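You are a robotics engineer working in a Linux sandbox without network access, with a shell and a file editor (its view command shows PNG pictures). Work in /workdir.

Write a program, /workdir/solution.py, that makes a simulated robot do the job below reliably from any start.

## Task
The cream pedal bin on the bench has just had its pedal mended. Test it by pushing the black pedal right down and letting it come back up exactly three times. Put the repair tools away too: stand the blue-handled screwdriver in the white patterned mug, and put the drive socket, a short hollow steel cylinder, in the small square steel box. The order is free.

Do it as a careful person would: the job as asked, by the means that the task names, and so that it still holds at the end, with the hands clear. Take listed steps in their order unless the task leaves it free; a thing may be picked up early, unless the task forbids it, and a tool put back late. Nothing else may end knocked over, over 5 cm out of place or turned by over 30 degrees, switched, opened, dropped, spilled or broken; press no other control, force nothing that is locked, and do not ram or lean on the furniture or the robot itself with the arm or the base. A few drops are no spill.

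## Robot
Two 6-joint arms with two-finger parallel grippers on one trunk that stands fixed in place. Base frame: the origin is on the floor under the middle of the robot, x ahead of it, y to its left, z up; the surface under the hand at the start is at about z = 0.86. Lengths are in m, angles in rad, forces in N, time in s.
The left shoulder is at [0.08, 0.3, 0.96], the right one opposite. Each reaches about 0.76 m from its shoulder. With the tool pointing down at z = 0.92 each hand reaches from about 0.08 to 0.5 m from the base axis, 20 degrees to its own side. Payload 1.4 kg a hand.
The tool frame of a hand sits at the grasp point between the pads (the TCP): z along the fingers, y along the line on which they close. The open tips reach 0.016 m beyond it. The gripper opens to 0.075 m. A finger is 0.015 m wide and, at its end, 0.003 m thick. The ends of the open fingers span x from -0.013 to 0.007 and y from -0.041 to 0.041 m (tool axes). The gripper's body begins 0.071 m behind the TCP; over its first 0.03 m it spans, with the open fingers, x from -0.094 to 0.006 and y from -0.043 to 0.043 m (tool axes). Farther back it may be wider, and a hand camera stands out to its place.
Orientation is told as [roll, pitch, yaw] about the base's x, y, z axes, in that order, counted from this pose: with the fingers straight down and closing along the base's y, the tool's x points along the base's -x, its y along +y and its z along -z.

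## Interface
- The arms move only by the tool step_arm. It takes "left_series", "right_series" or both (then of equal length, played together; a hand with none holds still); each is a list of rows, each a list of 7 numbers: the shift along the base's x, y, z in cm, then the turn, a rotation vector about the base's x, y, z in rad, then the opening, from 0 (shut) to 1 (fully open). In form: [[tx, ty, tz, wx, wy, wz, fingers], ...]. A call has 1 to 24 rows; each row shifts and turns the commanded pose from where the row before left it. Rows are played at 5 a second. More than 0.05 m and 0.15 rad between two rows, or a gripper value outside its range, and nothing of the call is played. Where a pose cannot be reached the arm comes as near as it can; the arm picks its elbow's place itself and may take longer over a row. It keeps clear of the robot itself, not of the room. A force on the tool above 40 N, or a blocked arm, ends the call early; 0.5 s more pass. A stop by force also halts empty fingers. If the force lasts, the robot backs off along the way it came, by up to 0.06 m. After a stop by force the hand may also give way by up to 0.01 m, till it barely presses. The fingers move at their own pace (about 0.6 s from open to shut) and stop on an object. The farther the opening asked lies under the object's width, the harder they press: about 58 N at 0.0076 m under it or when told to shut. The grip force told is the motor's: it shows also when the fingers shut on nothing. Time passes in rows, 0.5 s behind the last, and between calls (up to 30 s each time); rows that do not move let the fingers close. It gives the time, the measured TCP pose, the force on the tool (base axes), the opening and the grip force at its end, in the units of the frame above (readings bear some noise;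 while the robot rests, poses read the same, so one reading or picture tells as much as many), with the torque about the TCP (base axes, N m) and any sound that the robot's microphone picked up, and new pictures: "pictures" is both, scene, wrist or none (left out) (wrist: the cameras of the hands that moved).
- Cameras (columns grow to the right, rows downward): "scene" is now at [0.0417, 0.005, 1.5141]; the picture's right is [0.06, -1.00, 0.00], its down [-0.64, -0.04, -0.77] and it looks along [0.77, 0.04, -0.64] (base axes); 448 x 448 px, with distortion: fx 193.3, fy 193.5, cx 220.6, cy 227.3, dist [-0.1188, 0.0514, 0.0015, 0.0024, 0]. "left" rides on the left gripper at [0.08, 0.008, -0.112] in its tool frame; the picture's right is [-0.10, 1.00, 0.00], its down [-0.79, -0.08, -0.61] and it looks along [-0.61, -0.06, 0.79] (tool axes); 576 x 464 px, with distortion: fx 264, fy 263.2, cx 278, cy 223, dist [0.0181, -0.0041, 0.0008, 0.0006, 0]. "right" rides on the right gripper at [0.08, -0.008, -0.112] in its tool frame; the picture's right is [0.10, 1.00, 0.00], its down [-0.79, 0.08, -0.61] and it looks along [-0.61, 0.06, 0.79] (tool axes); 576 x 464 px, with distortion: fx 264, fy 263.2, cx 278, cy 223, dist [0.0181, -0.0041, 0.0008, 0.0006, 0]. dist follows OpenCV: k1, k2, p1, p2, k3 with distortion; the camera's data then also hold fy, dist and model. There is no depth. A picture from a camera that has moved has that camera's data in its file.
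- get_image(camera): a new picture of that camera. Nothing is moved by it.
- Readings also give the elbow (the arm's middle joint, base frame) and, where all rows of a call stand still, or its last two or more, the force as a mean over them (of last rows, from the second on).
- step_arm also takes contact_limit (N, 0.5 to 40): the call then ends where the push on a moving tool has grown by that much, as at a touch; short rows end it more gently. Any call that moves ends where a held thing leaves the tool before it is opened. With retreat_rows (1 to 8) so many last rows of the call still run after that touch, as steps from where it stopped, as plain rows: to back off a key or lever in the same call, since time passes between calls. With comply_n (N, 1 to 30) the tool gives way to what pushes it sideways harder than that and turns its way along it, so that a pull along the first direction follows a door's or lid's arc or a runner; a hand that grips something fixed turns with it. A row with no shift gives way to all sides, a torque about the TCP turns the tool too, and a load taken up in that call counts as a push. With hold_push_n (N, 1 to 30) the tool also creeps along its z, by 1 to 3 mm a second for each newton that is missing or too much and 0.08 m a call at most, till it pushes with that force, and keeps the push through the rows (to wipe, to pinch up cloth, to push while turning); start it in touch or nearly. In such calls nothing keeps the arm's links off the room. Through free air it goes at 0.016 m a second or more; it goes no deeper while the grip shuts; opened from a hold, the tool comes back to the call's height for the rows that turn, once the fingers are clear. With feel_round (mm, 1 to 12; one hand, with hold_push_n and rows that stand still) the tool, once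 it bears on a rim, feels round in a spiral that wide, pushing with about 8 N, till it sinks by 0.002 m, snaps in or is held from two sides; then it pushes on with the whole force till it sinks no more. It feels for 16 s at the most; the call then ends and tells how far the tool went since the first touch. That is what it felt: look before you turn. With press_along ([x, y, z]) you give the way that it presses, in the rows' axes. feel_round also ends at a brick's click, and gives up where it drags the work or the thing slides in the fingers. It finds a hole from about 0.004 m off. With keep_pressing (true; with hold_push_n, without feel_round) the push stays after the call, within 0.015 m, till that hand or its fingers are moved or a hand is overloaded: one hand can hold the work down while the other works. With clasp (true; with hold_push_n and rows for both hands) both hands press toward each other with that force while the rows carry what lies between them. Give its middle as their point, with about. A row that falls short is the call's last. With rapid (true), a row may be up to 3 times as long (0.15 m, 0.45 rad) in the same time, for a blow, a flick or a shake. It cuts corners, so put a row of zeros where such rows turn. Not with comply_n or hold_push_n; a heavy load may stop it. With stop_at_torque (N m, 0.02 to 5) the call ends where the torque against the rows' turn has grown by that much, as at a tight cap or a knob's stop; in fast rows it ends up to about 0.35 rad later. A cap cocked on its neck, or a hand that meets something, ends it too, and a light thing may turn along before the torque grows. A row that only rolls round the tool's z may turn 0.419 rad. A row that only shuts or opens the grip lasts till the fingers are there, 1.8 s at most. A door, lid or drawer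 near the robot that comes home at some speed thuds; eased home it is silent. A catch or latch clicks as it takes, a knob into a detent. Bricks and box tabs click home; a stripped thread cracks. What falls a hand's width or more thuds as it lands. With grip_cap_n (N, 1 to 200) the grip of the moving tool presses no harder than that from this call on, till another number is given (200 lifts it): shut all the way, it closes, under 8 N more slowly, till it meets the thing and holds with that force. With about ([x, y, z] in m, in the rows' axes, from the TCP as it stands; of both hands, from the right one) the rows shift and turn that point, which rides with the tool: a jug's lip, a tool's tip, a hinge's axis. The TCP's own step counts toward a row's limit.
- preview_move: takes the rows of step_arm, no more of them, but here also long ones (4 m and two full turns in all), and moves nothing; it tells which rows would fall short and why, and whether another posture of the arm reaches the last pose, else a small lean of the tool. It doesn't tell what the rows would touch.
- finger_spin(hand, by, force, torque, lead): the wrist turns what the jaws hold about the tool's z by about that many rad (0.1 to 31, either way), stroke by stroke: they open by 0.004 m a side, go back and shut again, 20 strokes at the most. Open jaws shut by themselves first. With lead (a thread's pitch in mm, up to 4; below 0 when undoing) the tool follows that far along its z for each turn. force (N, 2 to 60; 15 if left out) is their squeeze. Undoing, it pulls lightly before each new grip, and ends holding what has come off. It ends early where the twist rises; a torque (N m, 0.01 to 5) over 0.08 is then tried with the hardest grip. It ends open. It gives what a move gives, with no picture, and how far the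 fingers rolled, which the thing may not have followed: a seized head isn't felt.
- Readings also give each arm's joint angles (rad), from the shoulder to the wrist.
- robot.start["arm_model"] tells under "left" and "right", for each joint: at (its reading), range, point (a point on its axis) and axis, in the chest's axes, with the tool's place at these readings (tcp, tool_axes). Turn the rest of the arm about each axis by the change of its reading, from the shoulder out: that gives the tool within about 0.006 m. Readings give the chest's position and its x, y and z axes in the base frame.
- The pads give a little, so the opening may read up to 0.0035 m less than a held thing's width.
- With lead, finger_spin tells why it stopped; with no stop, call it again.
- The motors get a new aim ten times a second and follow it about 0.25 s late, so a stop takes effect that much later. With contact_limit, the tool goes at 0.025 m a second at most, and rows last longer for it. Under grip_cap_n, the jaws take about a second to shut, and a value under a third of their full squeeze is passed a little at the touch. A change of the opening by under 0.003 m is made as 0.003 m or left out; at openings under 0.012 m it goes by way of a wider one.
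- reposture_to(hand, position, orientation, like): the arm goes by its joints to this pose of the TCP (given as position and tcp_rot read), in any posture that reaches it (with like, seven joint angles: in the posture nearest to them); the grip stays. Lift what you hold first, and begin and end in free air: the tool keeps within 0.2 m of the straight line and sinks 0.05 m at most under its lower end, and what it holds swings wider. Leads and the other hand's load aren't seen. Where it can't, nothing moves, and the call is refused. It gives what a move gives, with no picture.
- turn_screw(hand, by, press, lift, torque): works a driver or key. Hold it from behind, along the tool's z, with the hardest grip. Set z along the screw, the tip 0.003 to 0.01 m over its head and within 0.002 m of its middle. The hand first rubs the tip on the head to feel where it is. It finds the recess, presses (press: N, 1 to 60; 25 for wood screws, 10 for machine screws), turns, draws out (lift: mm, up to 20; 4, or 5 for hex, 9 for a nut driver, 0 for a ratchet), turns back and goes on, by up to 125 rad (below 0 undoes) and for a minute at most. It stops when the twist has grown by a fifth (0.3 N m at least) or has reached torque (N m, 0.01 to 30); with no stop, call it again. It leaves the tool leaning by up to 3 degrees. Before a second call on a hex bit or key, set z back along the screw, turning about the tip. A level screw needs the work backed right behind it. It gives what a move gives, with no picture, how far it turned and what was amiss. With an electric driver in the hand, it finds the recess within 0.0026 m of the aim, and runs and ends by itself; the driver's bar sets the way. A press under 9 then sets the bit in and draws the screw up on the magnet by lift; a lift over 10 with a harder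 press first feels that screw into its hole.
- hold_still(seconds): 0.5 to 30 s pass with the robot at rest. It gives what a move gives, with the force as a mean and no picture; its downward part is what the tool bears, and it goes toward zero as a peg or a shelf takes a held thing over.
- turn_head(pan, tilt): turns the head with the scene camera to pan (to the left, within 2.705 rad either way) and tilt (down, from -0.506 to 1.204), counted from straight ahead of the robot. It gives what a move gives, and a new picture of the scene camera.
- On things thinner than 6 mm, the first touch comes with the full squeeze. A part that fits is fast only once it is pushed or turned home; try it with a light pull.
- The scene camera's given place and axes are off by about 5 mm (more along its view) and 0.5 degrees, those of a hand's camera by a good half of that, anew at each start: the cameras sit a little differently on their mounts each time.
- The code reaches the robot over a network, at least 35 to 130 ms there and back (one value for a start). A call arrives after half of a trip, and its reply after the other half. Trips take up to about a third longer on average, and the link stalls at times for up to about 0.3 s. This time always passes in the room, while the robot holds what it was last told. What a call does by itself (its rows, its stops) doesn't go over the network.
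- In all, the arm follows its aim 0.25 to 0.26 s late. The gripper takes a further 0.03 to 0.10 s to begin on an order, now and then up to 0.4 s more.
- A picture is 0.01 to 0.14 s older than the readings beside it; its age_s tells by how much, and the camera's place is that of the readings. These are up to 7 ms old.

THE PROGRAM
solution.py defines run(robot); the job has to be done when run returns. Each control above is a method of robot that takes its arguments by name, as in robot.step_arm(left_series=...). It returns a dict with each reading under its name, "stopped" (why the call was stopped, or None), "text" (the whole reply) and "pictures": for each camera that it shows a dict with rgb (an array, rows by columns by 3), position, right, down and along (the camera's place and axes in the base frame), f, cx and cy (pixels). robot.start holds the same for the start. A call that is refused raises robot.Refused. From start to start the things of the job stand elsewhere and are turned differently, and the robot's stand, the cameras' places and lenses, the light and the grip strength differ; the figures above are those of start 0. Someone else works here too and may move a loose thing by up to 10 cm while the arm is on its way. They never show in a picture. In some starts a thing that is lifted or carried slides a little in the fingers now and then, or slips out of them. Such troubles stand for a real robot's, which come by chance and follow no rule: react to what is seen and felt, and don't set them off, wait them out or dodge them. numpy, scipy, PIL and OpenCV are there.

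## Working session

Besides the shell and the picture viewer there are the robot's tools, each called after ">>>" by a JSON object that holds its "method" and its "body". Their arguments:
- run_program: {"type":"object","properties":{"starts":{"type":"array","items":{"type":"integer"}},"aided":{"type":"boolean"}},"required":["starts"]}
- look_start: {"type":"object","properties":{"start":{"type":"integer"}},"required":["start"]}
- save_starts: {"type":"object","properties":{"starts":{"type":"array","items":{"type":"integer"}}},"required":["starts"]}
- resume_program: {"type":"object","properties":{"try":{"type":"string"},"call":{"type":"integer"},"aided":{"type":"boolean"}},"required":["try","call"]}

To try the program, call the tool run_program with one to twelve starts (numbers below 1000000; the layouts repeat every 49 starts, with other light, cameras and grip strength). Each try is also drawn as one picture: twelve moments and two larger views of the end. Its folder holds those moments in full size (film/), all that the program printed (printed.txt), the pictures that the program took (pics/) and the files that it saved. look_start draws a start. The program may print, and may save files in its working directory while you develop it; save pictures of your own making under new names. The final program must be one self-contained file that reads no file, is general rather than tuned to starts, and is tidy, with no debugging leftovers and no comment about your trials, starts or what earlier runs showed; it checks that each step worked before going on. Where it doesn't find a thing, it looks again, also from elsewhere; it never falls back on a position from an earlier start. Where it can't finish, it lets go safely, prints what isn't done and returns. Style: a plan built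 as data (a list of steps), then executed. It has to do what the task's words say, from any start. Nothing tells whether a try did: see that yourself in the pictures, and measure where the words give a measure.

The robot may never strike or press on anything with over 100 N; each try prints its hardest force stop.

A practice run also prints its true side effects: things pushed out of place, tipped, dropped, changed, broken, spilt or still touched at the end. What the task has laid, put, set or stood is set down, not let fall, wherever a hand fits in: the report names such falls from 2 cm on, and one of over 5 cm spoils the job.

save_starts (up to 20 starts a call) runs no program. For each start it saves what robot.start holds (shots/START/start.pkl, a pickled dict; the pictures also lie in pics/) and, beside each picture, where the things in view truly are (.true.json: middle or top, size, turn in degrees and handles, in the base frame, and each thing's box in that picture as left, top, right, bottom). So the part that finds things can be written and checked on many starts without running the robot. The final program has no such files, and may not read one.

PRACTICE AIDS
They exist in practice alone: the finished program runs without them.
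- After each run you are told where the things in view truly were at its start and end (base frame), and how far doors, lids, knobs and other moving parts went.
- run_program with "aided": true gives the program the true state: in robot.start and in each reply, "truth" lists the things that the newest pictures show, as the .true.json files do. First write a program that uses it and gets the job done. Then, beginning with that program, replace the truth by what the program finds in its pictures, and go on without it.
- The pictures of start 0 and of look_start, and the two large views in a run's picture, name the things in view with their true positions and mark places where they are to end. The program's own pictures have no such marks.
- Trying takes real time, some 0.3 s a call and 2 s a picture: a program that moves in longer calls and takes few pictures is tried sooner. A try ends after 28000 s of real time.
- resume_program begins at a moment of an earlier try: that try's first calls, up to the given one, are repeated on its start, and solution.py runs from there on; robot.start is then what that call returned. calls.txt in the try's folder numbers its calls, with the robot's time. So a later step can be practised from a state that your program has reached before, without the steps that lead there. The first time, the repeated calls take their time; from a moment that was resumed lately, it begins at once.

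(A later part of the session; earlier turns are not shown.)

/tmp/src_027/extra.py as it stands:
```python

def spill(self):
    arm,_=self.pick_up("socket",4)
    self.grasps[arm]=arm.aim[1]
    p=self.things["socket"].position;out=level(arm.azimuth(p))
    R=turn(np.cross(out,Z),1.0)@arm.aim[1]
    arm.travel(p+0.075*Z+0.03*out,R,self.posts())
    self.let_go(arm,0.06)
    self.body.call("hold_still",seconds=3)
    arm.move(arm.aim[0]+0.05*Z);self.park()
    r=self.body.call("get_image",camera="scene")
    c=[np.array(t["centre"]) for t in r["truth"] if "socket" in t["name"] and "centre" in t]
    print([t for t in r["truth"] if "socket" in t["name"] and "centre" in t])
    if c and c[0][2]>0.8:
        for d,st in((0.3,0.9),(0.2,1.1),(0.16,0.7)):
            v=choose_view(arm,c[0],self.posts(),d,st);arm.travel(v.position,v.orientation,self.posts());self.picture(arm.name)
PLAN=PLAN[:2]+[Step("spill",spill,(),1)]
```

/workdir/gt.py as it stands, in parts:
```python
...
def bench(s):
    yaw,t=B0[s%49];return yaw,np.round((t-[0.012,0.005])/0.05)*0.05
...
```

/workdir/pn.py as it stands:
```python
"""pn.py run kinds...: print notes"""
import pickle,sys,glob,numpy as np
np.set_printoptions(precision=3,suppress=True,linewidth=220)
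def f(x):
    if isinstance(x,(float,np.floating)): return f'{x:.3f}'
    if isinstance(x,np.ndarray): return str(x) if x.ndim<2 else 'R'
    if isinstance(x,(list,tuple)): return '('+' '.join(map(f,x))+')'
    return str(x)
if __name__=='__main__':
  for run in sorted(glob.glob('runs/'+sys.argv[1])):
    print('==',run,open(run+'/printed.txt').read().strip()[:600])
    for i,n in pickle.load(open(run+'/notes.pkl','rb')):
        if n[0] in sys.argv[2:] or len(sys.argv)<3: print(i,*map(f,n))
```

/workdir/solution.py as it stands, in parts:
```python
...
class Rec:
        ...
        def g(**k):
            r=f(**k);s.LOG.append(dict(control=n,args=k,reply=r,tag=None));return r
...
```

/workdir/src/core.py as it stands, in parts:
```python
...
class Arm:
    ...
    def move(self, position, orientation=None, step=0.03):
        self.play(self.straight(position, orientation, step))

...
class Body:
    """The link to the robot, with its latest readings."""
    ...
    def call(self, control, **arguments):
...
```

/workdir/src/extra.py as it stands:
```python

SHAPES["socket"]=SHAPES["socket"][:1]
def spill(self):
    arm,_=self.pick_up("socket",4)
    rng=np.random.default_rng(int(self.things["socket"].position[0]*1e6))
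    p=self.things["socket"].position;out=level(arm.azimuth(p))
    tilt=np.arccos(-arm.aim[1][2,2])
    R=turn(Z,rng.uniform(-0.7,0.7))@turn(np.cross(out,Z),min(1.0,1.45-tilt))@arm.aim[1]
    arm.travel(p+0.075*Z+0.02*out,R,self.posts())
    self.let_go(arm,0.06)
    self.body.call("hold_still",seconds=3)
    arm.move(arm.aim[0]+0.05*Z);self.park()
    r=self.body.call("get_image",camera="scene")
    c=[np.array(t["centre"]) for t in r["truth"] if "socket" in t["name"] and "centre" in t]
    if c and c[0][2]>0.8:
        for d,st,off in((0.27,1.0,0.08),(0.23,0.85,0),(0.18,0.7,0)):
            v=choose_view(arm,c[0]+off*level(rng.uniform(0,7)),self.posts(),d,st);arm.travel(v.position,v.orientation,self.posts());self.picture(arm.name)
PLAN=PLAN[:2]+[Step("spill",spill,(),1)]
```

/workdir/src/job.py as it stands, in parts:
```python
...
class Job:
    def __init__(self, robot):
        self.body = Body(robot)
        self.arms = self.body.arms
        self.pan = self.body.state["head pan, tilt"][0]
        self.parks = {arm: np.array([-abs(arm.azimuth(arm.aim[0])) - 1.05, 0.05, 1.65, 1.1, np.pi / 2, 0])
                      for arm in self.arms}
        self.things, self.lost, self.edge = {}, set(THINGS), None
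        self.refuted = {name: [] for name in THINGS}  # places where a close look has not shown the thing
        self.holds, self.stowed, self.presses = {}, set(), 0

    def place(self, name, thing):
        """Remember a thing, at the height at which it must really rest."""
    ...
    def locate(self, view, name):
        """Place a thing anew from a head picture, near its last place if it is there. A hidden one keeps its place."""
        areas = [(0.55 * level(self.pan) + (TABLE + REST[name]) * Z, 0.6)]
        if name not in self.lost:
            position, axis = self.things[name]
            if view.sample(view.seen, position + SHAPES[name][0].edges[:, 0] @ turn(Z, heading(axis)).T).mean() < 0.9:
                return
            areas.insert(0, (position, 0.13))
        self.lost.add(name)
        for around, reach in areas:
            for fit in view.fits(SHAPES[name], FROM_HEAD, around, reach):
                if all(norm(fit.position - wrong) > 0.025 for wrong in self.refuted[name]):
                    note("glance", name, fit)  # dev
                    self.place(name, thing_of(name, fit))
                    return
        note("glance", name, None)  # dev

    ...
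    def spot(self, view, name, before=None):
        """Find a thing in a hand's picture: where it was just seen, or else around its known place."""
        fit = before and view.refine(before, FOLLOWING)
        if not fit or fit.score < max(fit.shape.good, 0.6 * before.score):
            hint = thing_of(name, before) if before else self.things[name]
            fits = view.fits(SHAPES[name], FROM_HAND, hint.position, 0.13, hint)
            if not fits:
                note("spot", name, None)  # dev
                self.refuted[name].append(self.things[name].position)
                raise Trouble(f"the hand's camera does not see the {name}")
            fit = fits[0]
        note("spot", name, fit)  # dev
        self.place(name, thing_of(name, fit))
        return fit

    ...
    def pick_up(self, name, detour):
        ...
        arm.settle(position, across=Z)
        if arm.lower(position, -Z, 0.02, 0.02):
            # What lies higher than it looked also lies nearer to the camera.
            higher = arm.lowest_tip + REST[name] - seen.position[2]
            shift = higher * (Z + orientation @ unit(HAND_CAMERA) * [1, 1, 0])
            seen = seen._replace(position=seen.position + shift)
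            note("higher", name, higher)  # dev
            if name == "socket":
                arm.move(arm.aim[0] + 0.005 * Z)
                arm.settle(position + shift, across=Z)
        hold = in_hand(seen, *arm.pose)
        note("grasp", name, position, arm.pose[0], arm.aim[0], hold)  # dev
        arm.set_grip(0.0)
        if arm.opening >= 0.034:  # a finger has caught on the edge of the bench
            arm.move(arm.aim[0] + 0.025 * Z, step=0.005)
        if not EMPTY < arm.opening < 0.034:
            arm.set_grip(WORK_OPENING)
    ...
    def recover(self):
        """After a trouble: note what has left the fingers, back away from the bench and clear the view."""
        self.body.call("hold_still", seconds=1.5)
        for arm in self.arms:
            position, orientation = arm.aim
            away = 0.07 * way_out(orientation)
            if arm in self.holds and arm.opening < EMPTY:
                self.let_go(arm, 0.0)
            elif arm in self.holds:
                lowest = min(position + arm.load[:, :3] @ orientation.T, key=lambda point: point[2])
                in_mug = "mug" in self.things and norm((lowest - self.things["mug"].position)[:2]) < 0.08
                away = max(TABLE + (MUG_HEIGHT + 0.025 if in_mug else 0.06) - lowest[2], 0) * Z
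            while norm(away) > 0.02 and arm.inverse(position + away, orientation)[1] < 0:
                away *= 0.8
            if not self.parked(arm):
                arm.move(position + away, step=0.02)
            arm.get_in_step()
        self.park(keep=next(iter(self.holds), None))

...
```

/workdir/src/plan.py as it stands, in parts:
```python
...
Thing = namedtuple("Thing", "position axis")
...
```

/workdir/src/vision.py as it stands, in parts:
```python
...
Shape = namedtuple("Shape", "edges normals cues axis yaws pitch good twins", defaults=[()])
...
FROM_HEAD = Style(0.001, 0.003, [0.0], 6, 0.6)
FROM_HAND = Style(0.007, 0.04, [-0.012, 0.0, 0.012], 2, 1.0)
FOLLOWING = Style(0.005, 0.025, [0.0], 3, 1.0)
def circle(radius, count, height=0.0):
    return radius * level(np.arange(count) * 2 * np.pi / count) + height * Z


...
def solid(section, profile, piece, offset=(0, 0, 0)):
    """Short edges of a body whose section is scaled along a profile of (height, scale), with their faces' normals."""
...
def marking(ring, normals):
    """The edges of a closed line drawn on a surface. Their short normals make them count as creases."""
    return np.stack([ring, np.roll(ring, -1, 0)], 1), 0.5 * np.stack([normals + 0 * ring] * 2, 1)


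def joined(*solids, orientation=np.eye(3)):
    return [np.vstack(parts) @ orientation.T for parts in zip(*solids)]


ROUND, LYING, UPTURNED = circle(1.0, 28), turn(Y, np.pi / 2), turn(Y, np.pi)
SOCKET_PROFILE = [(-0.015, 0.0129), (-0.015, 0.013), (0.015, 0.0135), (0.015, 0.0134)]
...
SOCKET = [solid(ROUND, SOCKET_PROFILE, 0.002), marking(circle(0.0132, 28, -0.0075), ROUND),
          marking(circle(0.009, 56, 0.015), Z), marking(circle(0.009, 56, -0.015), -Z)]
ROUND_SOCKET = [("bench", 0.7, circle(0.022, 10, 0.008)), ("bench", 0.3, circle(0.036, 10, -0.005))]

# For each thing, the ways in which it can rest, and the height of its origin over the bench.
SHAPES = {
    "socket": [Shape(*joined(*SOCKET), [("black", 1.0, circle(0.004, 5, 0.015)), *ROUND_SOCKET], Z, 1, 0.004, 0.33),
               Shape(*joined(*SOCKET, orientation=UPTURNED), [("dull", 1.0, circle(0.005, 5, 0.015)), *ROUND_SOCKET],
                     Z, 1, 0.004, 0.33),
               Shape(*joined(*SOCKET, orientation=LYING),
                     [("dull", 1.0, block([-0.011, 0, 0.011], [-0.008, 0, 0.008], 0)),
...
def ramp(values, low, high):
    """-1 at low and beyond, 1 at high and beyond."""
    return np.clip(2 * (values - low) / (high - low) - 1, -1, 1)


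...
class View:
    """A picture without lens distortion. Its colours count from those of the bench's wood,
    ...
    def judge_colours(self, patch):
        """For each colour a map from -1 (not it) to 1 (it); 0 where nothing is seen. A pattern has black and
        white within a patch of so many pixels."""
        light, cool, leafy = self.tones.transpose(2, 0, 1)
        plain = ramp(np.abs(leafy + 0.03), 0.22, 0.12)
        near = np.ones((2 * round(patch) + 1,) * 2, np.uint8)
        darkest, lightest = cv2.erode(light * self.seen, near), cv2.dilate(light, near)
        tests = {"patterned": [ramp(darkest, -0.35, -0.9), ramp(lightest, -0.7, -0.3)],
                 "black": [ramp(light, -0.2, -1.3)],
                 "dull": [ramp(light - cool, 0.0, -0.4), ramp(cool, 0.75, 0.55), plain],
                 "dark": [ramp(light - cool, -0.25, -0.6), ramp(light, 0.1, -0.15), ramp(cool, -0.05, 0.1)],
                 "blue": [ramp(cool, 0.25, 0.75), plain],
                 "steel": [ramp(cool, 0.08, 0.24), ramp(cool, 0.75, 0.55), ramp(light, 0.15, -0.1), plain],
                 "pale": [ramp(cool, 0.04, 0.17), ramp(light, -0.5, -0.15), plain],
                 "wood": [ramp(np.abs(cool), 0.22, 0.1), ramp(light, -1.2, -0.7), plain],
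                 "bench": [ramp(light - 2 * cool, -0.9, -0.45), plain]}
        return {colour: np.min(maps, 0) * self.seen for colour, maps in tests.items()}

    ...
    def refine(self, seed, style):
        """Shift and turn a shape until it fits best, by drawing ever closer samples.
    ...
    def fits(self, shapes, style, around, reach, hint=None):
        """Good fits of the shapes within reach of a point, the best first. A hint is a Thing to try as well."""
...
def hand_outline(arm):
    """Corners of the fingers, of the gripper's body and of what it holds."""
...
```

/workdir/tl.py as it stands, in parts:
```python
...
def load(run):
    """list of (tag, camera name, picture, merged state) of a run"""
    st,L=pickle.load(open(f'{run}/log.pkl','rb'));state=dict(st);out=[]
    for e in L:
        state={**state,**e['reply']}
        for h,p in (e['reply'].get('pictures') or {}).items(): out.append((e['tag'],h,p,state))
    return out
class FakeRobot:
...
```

View /workdir/viz/a.png

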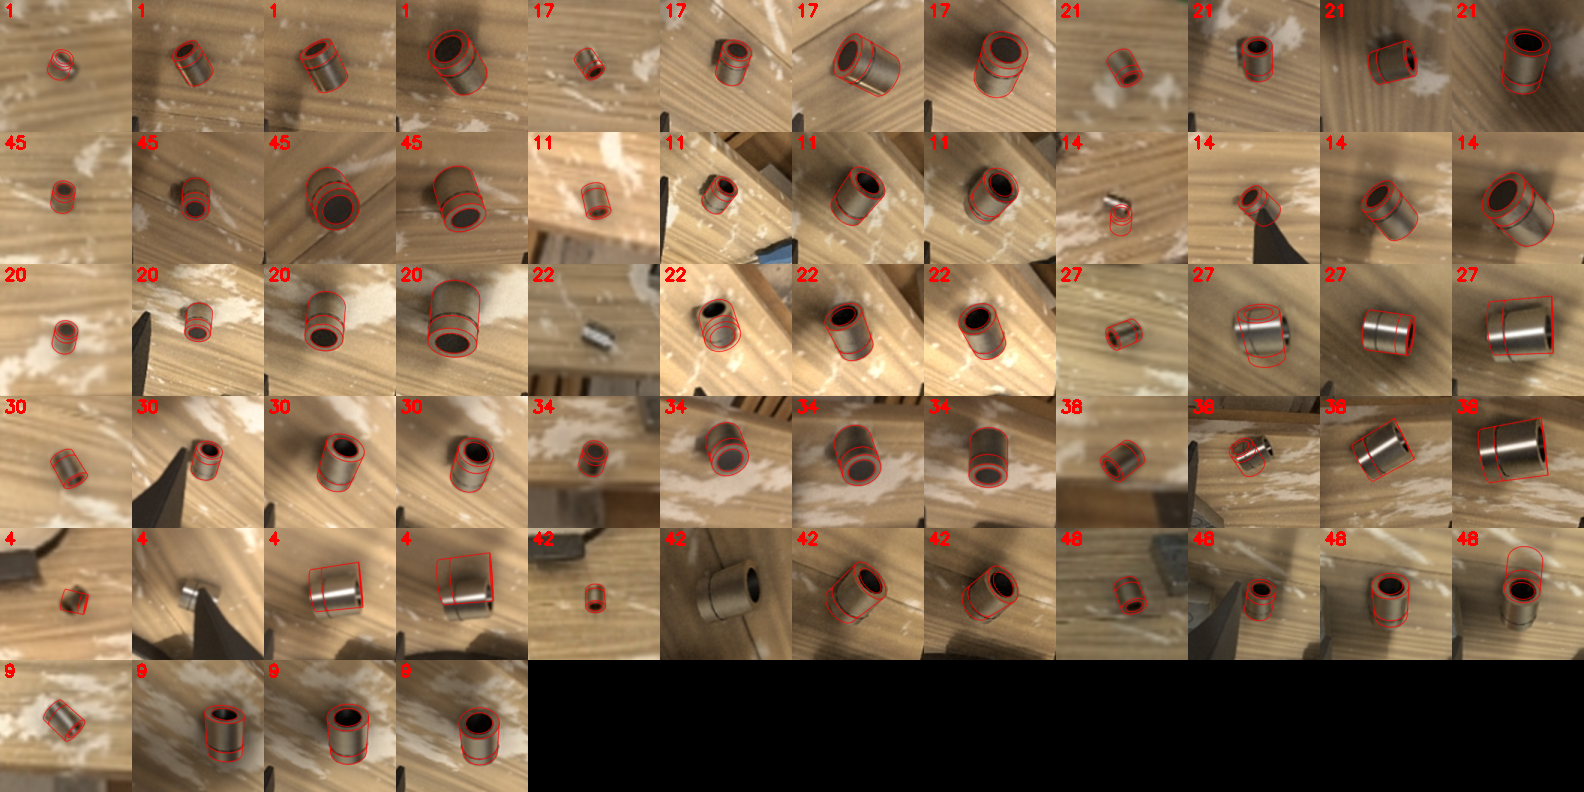

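```bash
cd /workdir; export OMP_NUM_THREADS=1 OPENBLAS_NUM_THREADS=1; cat > /tmp/bias.py <<'E'
import sys;sys.path.insert(0,'/workdir')
from tl import *
from vision import *
from multiprocessing import Pool
np.set_printoptions(precision=1,suppress=True,linewidth=200)
def one(run):
    st,L=pickle.load(open(run+'/log.pkl','rb'));N=pickle.load(open(run+'/notes.pkl','rb'));S=[dict(st)]
    for e in L: S.append({**S[-1],**e['reply']})
    sp=[(i,n[2]) for i,n in N if n[0]=='spot'][:2];z=sp[1][1][1][2]+[n[2] for i,n in N if n[0]=='higher'][0]
    V=[]
    for i,f in sp:
        (h,p),=L[i-1]['reply']['pictures'].items();a=Body(FakeRobot(S[i])).arms[h=='right'];V.append(View(p,f[1],0.1,hand_outline(a)))
    out=[]
    for r,o in((0.009,1),(0.0086,1),(0.0083,1),(0.0086,0.98)):
        sh=SHAPES['socket'][0];e,n=joined(solid(ROUND*o,SOCKET_PROFILE,0.002),marking(circle(0.0132*o,28,-0.0075),ROUND),marking(circle(r,56,0.015),Z))
        sh=sh._replace(edges=e,normals=n);t=Thing(np.r_[sp[0][1][1][:2],0.875],Z)
        f=V[0].fits([sh],FROM_HAND,t.position,0.13,t)[0];g=V[1].refine(f,FOLLOWING)
        out.append([1000*(f.position[2]-z),1000*(g.position[2]-z),100*f.score,100*g.score])
    return out
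cv2.setNumThreads(0)
R=np.array(Pool(2).map(one,sorted(glob.glob('runs/028*'))));print(R.mean(0));print(R.std(0))
E
python /tmp/bias.py
python - <<'E'
p='/workdir/src/vision.py';s=open(p).read()
def rep(a,b,n=1):
    global s
    assert s.count(a)>=1,a
    s=s.replace(a,b) if n==0 else s.replace(a,b,n)
rep('''"dull": [ramp(light - cool, 0.0, -0.4),''','''"dull": [ramp(matt, 0.0, -0.4),''')
rep('''        tests = {''','''        matt = cv2.morphologyEx(light - cool, cv2.MORPH_OPEN, np.ones((2 * round(patch / 6) + 1,) * 2, np.uint8))
        tests = {''')
rep('''                     Z, 1, 0.004, 0.33),
               Shape(*joined(*SOCKET, orientation=LYING)''','''                     Z, 1, 0.004, 0.44),
               Shape(*joined(*SOCKET, orientation=LYING)''')
open(p,'w').write(s)
E
python /tmp/ly.py '027*' '028*' | awk '$2=="r" && $4==90 {printf "%s:%s/%s ", $1,$14,$16} $2=="r" && $4==180 {printf "U%s:%s/%s,%s ", $1,$10,$12,$14}'
```

```text
[[-6.3 -5.2 56.1 57.2]
 [-5.5 -4.2 55.7 56.9]
 [-3.9 -3.6 55.2 56.4]
 [-4.2 -4.3 56.  56.3]]
[[5.7 3.7 3.8 4.2]
 [4.9 3.2 4.3 4. ]
 [4.7 3.4 4.4 4.3]
 [6.2 5.1 4.3 4.5]]
1:0.51/0.20 1:0.51/0.22 1:0.47/0.15 17:0.56/0.14 17:0.50/0.12 17:0.49/0.27 21:0.57/0.19 21:0.52/0.17 21:0.43/0.40 U45:0.55/0.13,0.43 U45:0.56/0.22,0.34 U45:0.57/0.33,0.39 11:0.64/0.32 11:0.60/0.00 11:0.51/0.10 14:0.45/0.25 14:0.51/0.15 14:0.49/0.12 U20:0.54/0.17,0.33 U20:0.51/0.24,0.28 U20:0.49/0.39,0.25 22:0.00/0.15 22:0.42/0.16 22:0.62/0.10 27:0.26/0.10 27:0.50/0.07 27:0.42/0.11 30:0.55/0.14 30:0.54/0.08 30:0.56/0.11 U34:0.47/0.12,0.00 U34:0.50/0.28,0.35 U34:0.56/0.35,0.42 38:0.22/0.10 38:0.32/0.14 38:0.46/0.15 4:0.00/0.22 4:0.31/0.14 4:0.34/0.10 42:0.00/0.10 42:0.55/0.17 42:0.58/0.10 48:0.41/0.00 48:0.45/0.12 48:0.41/0.19 9:0.46/0.15 9:0.52/0.33 9:0.54/0.32 
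```

```bash
cd /workdir; export OMP_NUM_THREADS=1 OPENBLAS_NUM_THREADS=1; python - <<'E'
def rep(a,b,n=1):
    global s
    assert s.count(a)>=1,a
    s=s.replace(a,b) if n==0 else s.replace(a,b,n)
p='/workdir/src/vision.py';s=open(p).read()
rep("marking(circle(0.009, 56, 0.015), Z)","marking(circle(0.0084, 56, 0.015), Z)")
rep("# For each thing, the ways in which it can rest, and the height of its origin over the bench.","# For each thing, the ways in which it can rest, the usual one first; and the height of its origin over the bench.")
open(p,'w').write(s)
p='/workdir/src/job.py';s=open(p).read()
rep("view.fits(SHAPES[name], FROM_HEAD, around, reach)","view.fits(SHAPES[name][:1], FROM_HEAD, around, reach)")
rep("view.fits(SHAPES[name], FROM_HAND, hint.position, 0.13, hint)","view.fits(SHAPES[name][:3 if self.upset else 1], FROM_HAND, hint.position, 0.13, hint)")
rep('''        self.holds, self.stowed, self.presses = {}, set(), 0
''','''        self.holds, self.stowed, self.presses = {}, set(), 0
        self.upset = False  # whether a thing may have fallen over
''')
rep('''        self.body.call("hold_still", seconds=1.5)
''','''        self.upset = True
        self.body.call("hold_still", seconds=1.5)
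''')
rep("arm.move(arm.aim[0] + 0.005 * Z)","arm.move(arm.aim[0] + 0.008 * Z)")
open(p,'w').write(s)
E
time python es.py socket:0 screwdriver:0 box:0 mug:0 pedal:0
```

```text
socket:0 111 true [0.35 0.46 0.5  0.6 ] false [0.13 0.2  0.22 0.25]
  worst margin [('31', 0.35, 0.19), ('40', 0.45, 0.24), ('r19', 0.39, 0.11), ('19', 0.36, 0.07), ('76', 0.48, 0.19), ('80', 0.49, 0.18), ('r46', 0.48, 0.17)]
  worst false [('79', 0.25, [-0.18, 0.36]), ('63', 0.24, [0.07, 0.2]), ('40', 0.24, [0.02, 0.24]), ('r30', 0.22, [-0.3, 0.28]), ('r0', 0.22, [-0.35, 0.28])]
screwdriver:0 92 true [0.25 0.42 0.47 0.6 ] false [0.32 0.37 0.39 0.44]
  worst margin [('61', 0.25, 0.23), ('12', 0.3, 0.28), ('26', 0.38, 0.31), ('r26', 0.46, 0.39), ('85', 0.45, 0.37), ('18', 0.46, 0.37), ('67', 0.46, 0.36)]
  worst false [('9', 0.44, [-0.16, 0.26]), ('22', 0.41, [-0.11, 0.11]), ('71', 0.4, [-0.11, 0.11]), ('r26', 0.39, [-0.19, 0.05]), ('36', 0.39, [-0.23, 0.21])]
box:0 69 true [0.22 0.3  0.33 0.4 ] false [0.05 0.08 0.1  0.12]
  worst margin [('54', 0.22, 0.03), ('58', 0.33, 0.11), ('73', 0.31, 0.06), ('24', 0.27, 0.02), ('79', 0.3, 0.05), ('r13', 0.34, 0.08), ('r20', 0.31, 0.04)]
  worst false [('63', 0.12, [0.14, 0.54]), ('58', 0.11, [0.16, -0.36]), ('77', 0.1, [-0.67, -0.02]), ('61', 0.1, [-0.64, -0.05]), ('93', 0.1, [-0.36, 0.65])]
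mug:0 105 true [0.18 0.22 0.25 0.32] false [0.14 0.19 0.2  0.22]
  worst margin [('70', 0.18, 0.14), ('r21', 0.23, 0.16), ('63', 0.24, 0.16), ('40', 0.23, 0.15), ('r46', 0.19, 0.11), ('28', 0.25, 0.17), ('89', 0.25, 0.16)]
  worst false [('67', 0.22, [0.12, -0.36]), ('18', 0.22, [0.13, -0.36]), ('78', 0.21, [0.09, -0.36]), ('22', 0.2, [0.21, -0.48]), ('35', 0.2, [0.13, -0.35])]
pedal:0 130 true [0.42 0.44 0.45 0.48] false [0.09 0.15 0.18 0.2 ]
  worst margin [('19', 0.44, 0.2), ('84', 0.46, 0.2), ('68', 0.46, 0.18), ('93', 0.47, 0.18), ('87', 0.48, 0.19), ('82', 0.45, 0.15), ('44', 0.43, 0.12)]
  worst false [('84', 0.2, [-0.01, 0.06]), ('19', 0.2, [-0.32, 0.08]), ('r48', 0.19, [0.01, -0.06]), ('87', 0.19, [-0.66, 0.06]), ('93', 0.18, [0.08, 0.47])]
real	5m48.574s
user	10m56.434s
sys	0m17.033s
```

```bash
cd /workdir; mv src/extra.py /tmp/extra_spill.py; python build.py dev; cat > sm.py <<'E'
"""sm.py runs: one line of checks for each run"""
import pickle,sys,glob,numpy as np
for run in sorted(glob.glob('runs/'+sys.argv[1]),key=lambda r:(r.split('_')[0],int(r.split('start')[1]))):
    N=pickle.load(open(run+'/notes.pkl','rb'));g=lambda k:[n for i,n in N if n[0]==k];s=int(run.split('start')[1])
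    low={}
    for n in g('spot'): low[n[1][:3]]=min(low.get(n[1][:3],9),n[2][0] if n[2] else 0)
    print(s,f'L{s%49}','high',[round(1000*n[2]) for n in g('higher')],'min',{k:round(float(v),2) for k,v in low.items()},'box',[n[2] and round(float(n[2][0]),2) for n in g('boxed')],
      'push',len(g('push')),'bare',[round(float(n[1]),2) for n in g('bare')],'blue',[round(float(n[1]),2) for n in g('blue')],'lost',[n[1][:3] for n in g('glance') if n[2] is None])
E
```

```text
1307 lines
```

>>> {"method": "run_program", "body": {"starts": [1024,1013,999,996,1008,982,985,1026]}}

```text
start 1024: the program ran to its end; ended at 208 s after 145 calls; force stops 0; side effects: none; picture: runs/029_start1024/film.png
truly, at the start (base frame, m): pedal middle [0.363, -0.556, 0.899], turned to -0.0 degrees (shut 0.0, open 6.0); 70 mm blue screwdriver middle [0.477, -0.222, 0.873], turned 76.0 degrees; 19 mm drive socket middle [0.144, -0.536, 0.875], turned -58.0 degrees; steel back box top [0.098, -0.704, 0.863], turned -172.0 degrees; steel back box middle [0.098, -0.704, 0.872], turned -172.0 degrees; voltage pen middle [0.168, -0.838, 0.87], turned 40.0 degrees; pedal bin middle [0.47, -0.662, 1.032], turned -135.0 degrees; patterned mug middle [0.567, -0.454, 0.913], turned 172.0 degrees; pedal bin lid middle [0.469, -0.661, 1.223], turned to -0.0 degrees (shut 0.0, open 94.0)
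truly, at the end (base frame, m): pedal middle [0.363, -0.556, 0.899], turned to -0.0 degrees (shut 0.0, open 6.0); 70 mm blue screwdriver middle [0.573, -0.456, 0.943], turned 5.0 degrees; steel back box middle [0.098, -0.704, 0.872], turned -172.0 degrees; voltage pen middle [0.168, -0.838, 0.87], turned 40.0 degrees
truly, parts that move: pedal turns from 0 (shut) to 6 (open) degrees: -0 at the start, -0 to 6.5 on the way, -0 at the end; pedal bin lid turns from 0 (shut) to 94 (open) degrees: -0 at the start, -0 to 37 on the way, -0 at the end; voltage pen switch turns from 0 (shut) to 40 (open) degrees: -0 at the start, -0 to -0 on the way, -0 at the end; stud finder switch turns from 0 (shut) to 40 (open) degrees: -0 at the start, -0 to -0 on the way, -0 at the end; wall screw slides from 0 (shut) to 20 (open) mm: 0 at the start, 0 to 0 on the way, 0 at the end
All done.

start 1013: the program ran to its end; ended at 184 s after 125 calls; force stops 1, the hardest at 40 N; side effects: none; picture: runs/029_start1013/film.png
truly, at the start (base frame, m): pedal middle [0.484, -0.554, 0.899], turned to -0.0 degrees (shut 0.0, open 6.0); 70 mm blue screwdriver middle [0.472, -0.269, 0.873], turned -118.0 degrees; site mug top [0.659, -0.433, 0.866], turned 22.0 degrees; 19 mm drive socket middle [0.234, -0.566, 0.875], turned 23.0 degrees; steel back box top [0.394, -0.746, 0.863], turned 115.0 degrees; voltage pen middle [0.288, -0.836, 0.87], turned 40.0 degrees; steel back box middle [0.394, -0.746, 0.872], turned 115.0 degrees; pedal bin middle [0.59, -0.66, 1.032], turned -135.0 degrees
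truly, at the end (base frame, m): pedal middle [0.484, -0.554, 0.899], turned to -0.0 degrees (shut 0.0, open 6.0); 70 mm blue screwdriver middle [0.658, -0.442, 0.951], turned -65.0 degrees; site mug top [0.659, -0.433, 0.866], turned 22.0 degrees; 19 mm drive socket middle [0.402, -0.756, 0.879], turned 38.0 degrees; steel back box top [0.394, -0.746, 0.863], turned 115.0 degrees
truly, parts that move: pedal turns from 0 (shut) to 6 (open) degrees: -0 at the start, -0 to 6.5 on the way, -0 at the end; voltage pen switch turns from 0 (shut) to 40 (open) degrees: -0 at the start, -0 to -0 on the way, -0 at the end; pedal bin lid turns from 0 (shut) to 94 (open) degrees: -0 at the start, -0 to 23.8 on the way, -0 at the end; stud finder switch turns from 0 (shut) to 40 (open) degrees: -0 at the start, -0 to -0 on the way, -0 at the end; wall screw slides from 0 (shut) to 20 (open) mm: 0 at the start, 0 to 0 on the way, 0 at the end
first press of the pedal: stopped in row 17 (right hand): the force on the tool passed its limit at 40 N (the readings are from after the stop); the commanded pose is now the measured one
All done.

start 999: the program ran to its end; ended at 214 s after 159 calls; force stops 0; side effects: none; picture: runs/029_start999/film.png
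truly, at the start (base frame, m): pedal middle [0.75, -0.037, 0.899], turned to -0.0 degrees (shut 0.0, open 6.0); 70 mm blue screwdriver middle [0.578, 0.166, 0.873], turned 114.0 degrees; 19 mm drive socket middle [0.68, -0.014, 0.875], turned 146.0 degrees; steel back box top [0.582, -0.279, 0.863], turned 85.0 degrees; steel back box middle [0.582, -0.279, 0.872], turned 85.0 degrees; patterned mug middle [0.643, 0.345, 0.913], turned 102.0 degrees; stud finder middle [0.66, 0.62, 0.874], turned -80.0 degrees; voltage pen middle [0.811, -0.375, 0.87], turned 85.0 degrees; voltage pen switch middle [0.806, -0.428, 0.884], turned to -0.0 degrees (shut 0.0, open 40.0)
truly, at the end (base frame, m): pedal middle [0.75, -0.037, 0.899], turned to -0.0 degrees (shut 0.0, open 6.0); 70 mm blue screwdriver middle [0.659, 0.33, 0.943], turned -168.0 degrees; 19 mm drive socket middle [0.593, -0.281, 0.879], turned 123.0 degrees; steel back box top [0.583, -0.283, 0.863], turned 84.0 degrees
truly, parts that move: pedal turns from 0 (shut) to 6 (open) degrees: -0 at the start, -0 to 6.5 on the way, -0 at the end; voltage pen switch turns from 0 (shut) to 40 (open) degrees: -0 at the start, -0 to -0 on the way, -0 at the end; pedal bin lid turns from 0 (shut) to 94 (open) degrees: -0 at the start, -0 to 29.1 on the way, -0 at the end; stud finder switch turns from 0 (shut) to 40 (open) degrees: -0 at the start, -0 to -0 on the way, -0 at the end
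All done.

start 996: the program ran to its end; ended at 365 s after 278 calls; force stops 0; side effects: site mug tipped; site mug was pushed out of place; picture: runs/029_start996/film.png
truly, at the start (base frame, m): pedal middle [0.642, -0.05, 0.899], turned to -0.0 degrees (shut 0.0, open 6.0); 70 mm blue screwdriver middle [0.551, 0.205, 0.873], turned 128.0 degrees; site mug top [0.715, 0.184, 0.866], turned 27.0 degrees; 19 mm drive socket middle [0.524, -0.268, 0.875], turned -51.0 degrees; steel back box top [0.536, -0.192, 0.863], turned 98.0 degrees; steel back box middle [0.536, -0.192, 0.872], turned 98.0 degrees; voltage pen middle [0.703, -0.388, 0.87], turned 85.0 degrees; voltage pen switch middle [0.698, -0.441, 0.884], turned to -0.0 degrees (shut 0.0, open 40.0); stud finder middle [0.61, 0.57, 0.874], turned -80.0 degrees; patterned mug middle [0.732, 0.192, 0.913], turned 27.0 degrees
truly, at the end (base frame, m): pedal middle [0.642, -0.05, 0.899], turned to -0.0 degrees (shut 0.0, open 6.0); 70 mm blue screwdriver middle [0.482, 0.19, 0.873], turned 161.0 degrees; site mug top [0.712, 0.218, 0.893], turned -11.0 degrees; 19 mm drive socket middle [0.544, -0.188, 0.879], turned -71.0 degrees; steel back box top [0.536, -0.192, 0.863], turned 98.0 degrees; stud finder middle [0.61, 0.57, 0.874], turned -80.0 degrees
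truly, parts that move: pedal turns from 0 (shut) to 6 (open) degrees: -0 at the start, -0 to 6.5 on the way, -0 at the end; voltage pen switch turns from 0 (shut) to 40 (open) degrees: -0 at the start, -0 to -0 on the way, -0 at the end; pedal bin lid turns from 0 (shut) to 94 (open) degrees: -0 at the start, -0 to 18.7 on the way, -0 at the end; stud finder switch turns from 0 (shut) to 40 (open) degrees: -0 at the start, -0 to -0 on the way, -0 at the end; wall screw slides from 0 (shut) to 20 (open) mm: 0 at the start, 0 to 0 on the way, 0 at the end
stand the screwdriver in the mug: the screwdriver has gone down in front of the mug
stand the screwdriver in the mug: the hand's camera does not see the mug
stand the screwdriver in the mug: the hand's camera does not see the mug
stand the screwdriver in the mug: the hand's camera does not see the mug
stand the screwdriver in the mug: the hand's camera does not see the mug
Not done: stand the screwdriver in the mug

start 1008: the program ran to its end; ended at 200 s after 137 calls; force stops 0; side effects: none; picture: runs/029_start1008/film.png
truly, at the start (base frame, m): pedal middle [0.635, -0.05, 0.899], turned to -0.0 degrees (shut 0.0, open 6.0); 70 mm blue screwdriver middle [0.469, 0.124, 0.873], turned -178.0 degrees; 19 mm drive socket middle [0.62, -0.149, 0.875], turned -35.0 degrees; steel back box top [0.536, -0.268, 0.863], turned 165.0 degrees; steel back box middle [0.536, -0.268, 0.872], turned 165.0 degrees; patterned mug middle [0.514, 0.262, 0.913], turned 169.0 degrees; stud finder middle [0.46, 0.57, 0.874], turned -80.0 degrees; voltage pen middle [0.696, -0.388, 0.87], turned 85.0 degrees
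truly, at the end (base frame, m): pedal middle [0.635, -0.05, 0.899], turned to -0.0 degrees (shut 0.0, open 6.0); 70 mm blue screwdriver middle [0.545, 0.259, 0.942], turned 174.0 degrees; 19 mm drive socket middle [0.553, -0.269, 0.879], turned -44.0 degrees; steel back box top [0.541, -0.267, 0.863], turned 166.0 degrees; stud finder middle [0.46, 0.57, 0.874], turned -80.0 degrees; extractor nozzle middle [0.401, 0.877, 0.889], turned 1.0 degrees; patterned mug middle [0.513, 0.262, 0.913], turned 169.0 degrees
truly, parts that move: pedal turns from 0 (shut) to 6 (open) degrees: -0 at the start, -0 to 6.5 on the way, -0 at the end; pedal bin lid turns from 0 (shut) to 94 (open) degrees: -0 at the start, -0 to 28.2 on the way, -0 at the end; voltage pen switch turns from 0 (shut) to 40 (open) degrees: -0 at the start, -0 to -0 on the way, -0 at the end; stud finder switch turns from 0 (shut) to 40 (open) degrees: -0 at the start, -0 to -0 on the way, -0 at the end; wall screw slides from 0 (shut) to 20 (open) mm: 0 at the start, 0 to 0 on the way, 0 at the end
stand the screwdriver in the mug: the screwdriver is not seen in the mug
stand the screwdriver in the mug: no hand can grasp the screwdriver
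stand the screwdriver in the mug: no hand can grasp the screwdriver
stand the screwdriver in the mug: no hand can grasp the screwdriver
stand the screwdriver in the mug: no hand can grasp the screwdriver
Not done: stand the screwdriver in the mug

start 982: the program ran to its end; ended at 220 s after 170 calls; force stops 0; side effects: none; picture: runs/029_start982/film.png
truly, at the start (base frame, m): pedal middle [0.65, 0.043, 0.899], turned to -0.0 degrees (shut 0.0, open 6.0); 70 mm blue screwdriver middle [0.466, 0.231, 0.873], turned -98.0 degrees; 19 mm drive socket middle [0.533, -0.101, 0.875], turned 157.0 degrees; steel back box top [0.698, -0.158, 0.863], turned -35.0 degrees; patterned mug middle [0.619, 0.263, 0.913], turned -76.0 degrees; stud finder switch middle [0.558, 0.52, 0.893], turned to -0.0 degrees (shut 0.0, open 40.0); stud finder middle [0.56, 0.52, 0.874], turned -80.0 degrees; voltage pen middle [0.711, -0.295, 0.87], turned 85.0 degrees; steel back box middle [0.698, -0.158, 0.872], turned -35.0 degrees
truly, at the end (base frame, m): pedal middle [0.65, 0.043, 0.899], turned to -0.0 degrees (shut 0.0, open 6.0); 70 mm blue screwdriver middle [0.601, 0.282, 0.943], turned -24.0 degrees; 19 mm drive socket middle [0.724, -0.152, 0.879], turned 140.0 degrees; steel back box top [0.701, -0.157, 0.863], turned -35.0 degrees; stud finder middle [0.56, 0.52, 0.874], turned -80.0 degrees; extractor nozzle middle [0.501, 0.827, 0.889], turned 1.0 degrees
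truly, parts that move: pedal turns from 0 (shut) to 6 (open) degrees: -0 at the start, -0 to 6.5 on the way, -0 at the end; stud finder switch turns from 0 (shut) to 40 (open) degrees: -0 at the start, -0 to -0 on the way, -0 at the end; pedal bin lid turns from 0 (shut) to 94 (open) degrees: -0 at the start, -0 to 27.8 on the way, -0 at the end; voltage pen switch turns from 0 (shut) to 40 (open) degrees: -0 at the start, -0 to -0 on the way, -0 at the end
put the socket in the box: the hand's camera does not see the box
All done.

start 985: the program ran to its end; ended at 207 s after 154 calls; force stops 0; side effects: none; picture: runs/029_start985/film.png
truly, at the start (base frame, m): pedal middle [0.622, -0.15, 0.899], turned to -0.0 degrees (shut 0.0, open 6.0); 70 mm blue screwdriver middle [0.439, 0.17, 0.873], turned -41.0 degrees; site mug top [0.576, 0.036, 0.866], turned 2.0 degrees; 19 mm drive socket middle [0.5, -0.313, 0.875], turned 62.0 degrees; steel back box top [0.708, -0.346, 0.863], turned -153.0 degrees; stud finder switch middle [0.408, 0.47, 0.893], turned to -0.0 degrees (shut 0.0, open 40.0); stud finder middle [0.41, 0.47, 0.874], turned -80.0 degrees; steel back box middle [0.708, -0.346, 0.872], turned -153.0 degrees; patterned mug middle [0.595, 0.037, 0.913], turned 2.0 degrees; voltage pen middle [0.683, -0.488, 0.87], turned 85.0 degrees; voltage pen switch middle [0.678, -0.541, 0.884], turned to -0.0 degrees (shut 0.0, open 40.0); pedal bin middle [0.772, -0.15, 1.032], turned -90.0 degrees
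truly, at the end (base frame, m): pedal middle [0.622, -0.15, 0.899], turned to -0.0 degrees (shut 0.0, open 6.0); 70 mm blue screwdriver middle [0.589, 0.038, 0.943], turned -158.0 degrees; 19 mm drive socket middle [0.731, -0.35, 0.879], turned 58.0 degrees; steel back box top [0.711, -0.346, 0.863], turned -152.0 degrees; stud finder switch middle [0.408, 0.47, 0.893], turned to -0.0 degrees (shut 0.0, open 40.0); extractor nozzle middle [0.351, 0.777, 0.889], turned 1.0 degrees; stud finder middle [0.41, 0.47, 0.874], turned -80.0 degrees; line laser middle [0.53, 0.77, 0.97], turned -90.0 degrees
truly, parts that move: pedal turns from 0 (shut) to 6 (open) degrees: -0 at the start, -0 to 6.5 on the way, -0 at the end; stud finder switch turns from 0 (shut) to 40 (open) degrees: -0 at the start, -0 to -0 on the way, -0 at the end; voltage pen switch turns from 0 (shut) to 40 (open) degrees: -0 at the start, -0 to -0 on the way, -0 at the end; pedal bin lid turns from 0 (shut) to 94 (open) degrees: -0 at the start, -0 to 10.4 on the way, -0 at the end; wall screw slides from 0 (shut) to 20 (open) mm: 0 at the start, 0 to 0 on the way, 0 at the end
All done.

start 1026: the program ran to its end; ended at 350 s after 209 calls; force stops 0; side effects: none; picture: runs/029_start1026/film.png
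truly, at the start (base frame, m): pedal middle [0.55, 0.092, 0.899], turned to -0.0 degrees (shut 0.0, open 6.0); 70 mm blue screwdriver middle [0.45, 0.291, 0.873], turned -77.0 degrees; site mug top [0.539, 0.449, 0.866], turned 9.0 degrees; 19 mm drive socket middle [0.501, 0.07, 0.875], turned 53.0 degrees; steel back box top [0.463, -0.194, 0.863], turned 93.0 degrees; steel back box middle [0.463, -0.194, 0.872], turned 93.0 degrees; patterned mug middle [0.557, 0.452, 0.913], turned 9.0 degrees; voltage pen middle [0.611, -0.246, 0.87], turned 85.0 degrees; pedal bin middle [0.7, 0.092, 1.032], turned -90.0 degrees
truly, at the end (base frame, m): pedal middle [0.55, 0.092, 0.899], turned to -0.0 degrees (shut 0.0, open 6.0); 70 mm blue screwdriver middle [0.552, 0.452, 0.943], turned -154.0 degrees; site mug top [0.539, 0.449, 0.866], turned 9.0 degrees; 19 mm drive socket middle [0.482, -0.195, 0.879], turned 70.0 degrees; steel back box top [0.463, -0.195, 0.863], turned 93.0 degrees; stud finder middle [0.46, 0.57, 0.874], turned -80.0 degrees; patterned mug middle [0.557, 0.452, 0.913], turned 9.0 degrees; extractor nozzle middle [0.401, 0.877, 0.889], turned 1.0 degrees; laser stand crank middle [0.528, 0.87, 1.023], turned to -0.0 degrees (shut 0.0, open 1080.0)
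truly, parts that move: pedal turns from 0 (shut) to 6 (open) degrees: -0 at the start, -0 to 6.5 on the way, -0 at the end; pedal bin lid turns from 0 (shut) to 94 (open) degrees: -0 at the start, -0 to 18.6 on the way, -0 at the end; laser stand crank turns from 0 (shut) to 1080 (open) degrees: -0 at the start, -0 to -0 on the way, -0 at the end; stud finder switch turns from 0 (shut) to 40 (open) degrees: -0 at the start, -0 to -0 on the way, -0 at the end; voltage pen switch turns from 0 (shut) to 40 (open) degrees: -0 at the start, -0 to -0 on the way, -0 at the end; laser switch turns from 0 (shut) to 40 (open) degrees: -0 at the start, -0 to -0 on the way, -0 at the end; laser head slides from 0 (shut) to 60 (open) mm: -0 at the start, -0 to -0 on the way, -0 at the end
put the socket in the box: the hand's camera does not see the socket
put the socket in the box: the hand's camera does not see the socket
stand the screwdriver in the mug: the screwdriver is not seen in the mug
stand the screwdriver in the mug: no hand can grasp the screwdriver
stand the screwdriver in the mug: no hand can grasp the screwdriver
stand the screwdriver in the mug: no hand can grasp the screwdriver
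stand the screwdriver in the mug: no hand can grasp the screwdriver
Not done: stand the screwdriver in the mug
```

```bash
cd /workdir; export OMP_NUM_THREADS=1 OPENBLAS_NUM_THREADS=1; python sm.py '029*'; python pn.py 029_start996 choice spot higher grasp bare blue lower | awk '$1>=85 && $1<=150' | cut -c1-150 | grep -v "lower 0.006 .0.00[01] "
```

```text
982 L2 high [4, 4, -1] min {'soc': 0.53, 'box': 0.0, 'ped': 0.32, 'scr': 0.71, 'mug': 0.42} box [0.56] push 3 bare [0.0] blue [0.29] lost ['box', 'box', 'mug', 'box', 'box']
985 L5 high [3, -2, 2] min {'soc': 0.56, 'box': 0.2, 'ped': 0.27, 'scr': 0.71, 'mug': 0.44} box [0.54] push 3 bare [0.0] blue [0.24] lost []
996 L16 high [9, 9, -3, -6, -5, -7, -1] min {'soc': 0.5, 'box': 0.22, 'ped': 0.35, 'scr': 0.44, 'mug': 0.0} box [0.68] push 3 bare [1.0] blue [] lost []
999 L19 high [5, 8, 1] min {'soc': 0.53, 'box': 0.42, 'ped': 0.37, 'scr': 0.4, 'mug': 0.32} box [0.63] push 3 bare [0.0] blue [0.08] lost []
1008 L28 high [0, 0] min {'soc': 0.59, 'box': 0.37, 'ped': 0.38, 'scr': 0.52, 'mug': 0.18} box [0.61] push 3 bare [0.0] blue [0.02] lost []
1013 L33 high [3, 5] min {'soc': 0.51, 'box': 0.34, 'ped': 0.29, 'scr': 0.48, 'mug': 0.45} box [0.57] push 2 bare [0.0] blue [0.16] lost []
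1024 L44 high [1, 2] min {'box': 0.35, 'soc': 0.49, 'ped': 0.3, 'scr': 0.7, 'mug': 0.41} box [0.54] push 3 bare [0.0] blue [0.32] lost ['box', 'soc', 'box', 'soc', 'box', 'soc', 'box', 'soc', 'box', 'soc', 'box', 'soc', 'soc', 'soc', 'soc']
1026 L46 high [0, -3] min {'soc': 0.0, 'box': 0.48, 'ped': 0.37, 'scr': 0.57, 'mug': 0.28} box [0.64] push 3 bare [0.0] blue [0.02] lost ['soc', 'soc', 'soc', 'soc', 'soc', 'soc', 'mug', 'mug', 'mug', 'mug', 'mug', 'mug', 'mug', 'mug', 'mug', 'mug', 'mug', 'mug', 'mug', 'mug']
85 choice screwdriver (4.947 left [0.566 0.178 0.879] R)
88 spot screwdriver (0.516 [0.584 0.158 0.886] R 0)
90 spot screwdriver (0.442 [0.586 0.153 0.873] R 0)
93 lower 0.006 0.004 0.009
94 lower 0.006 0.006 0.009
95 higher screwdriver 0.009
95 grasp screwdriver [0.577 0.163 0.88 ] [0.577 0.163 0.889] [0.578 0.162 0.886] ([-0.001 -0.001  0.008] [ 0.898 -0.002 -0.439])
98 choice relay (3.323 left [0.538 0.184 0.879] R)
100 lower 0.010 -0.000 0.021
101 lower 0.006 0.003 0.018
103 lower 0.006 0.006 0.011
104 lower 0.006 0.005 0.010
108 choice screwdriver (3.537 left [0.544 0.183 0.879] R)
110 spot screwdriver (0.662 [0.557 0.179 0.891] R 0)
112 spot screwdriver (0.504 [0.552 0.179 0.884] R 0)
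114 lower 0.006 0.003 -0.001
115 lower 0.006 0.002 -0.005
116 lower 0.006 0.006 -0.005
117 lower 0.006 0.005 -0.006
118 higher screwdriver -0.003
118 grasp screwdriver [0.55  0.179 0.89 ] [0.552 0.179 0.886] [0.552 0.179 0.885] ([-0.001 -0.     0.005] [ 0.955  0.005 -0.295])
124 spot mug (0.350 [0.724 0.174 0.888] R 0)
126 spot mug (0.428 [0.721 0.171 0.892] R 0)
126 choice mug (3.079 left [0.714 0.181 0.996] R)
130 lower 0.030 -0.017 0.073
131 lower 0.030 0.004 0.046
132 lower 0.030 0.002 0.018
133 lower 0.006 0.006 0.018
134 lower 0.006 -0.002 0.010
135 lower 0.006 0.001 0.004
136 lower 0.006 0.003 0.001
137 lower 0.006 0.005 0.000
138 lower 0.006 0.006 0.000
140 bare 1.000
142 choice relay (3.146 left [0.533 0.183 0.877] R)
145 lower 0.019 0.002 0.023
147 lower 0.006 0.001 0.012
148 lower 0.006 0.005 0.011
149 lower 0.006 0.005 0.010
```

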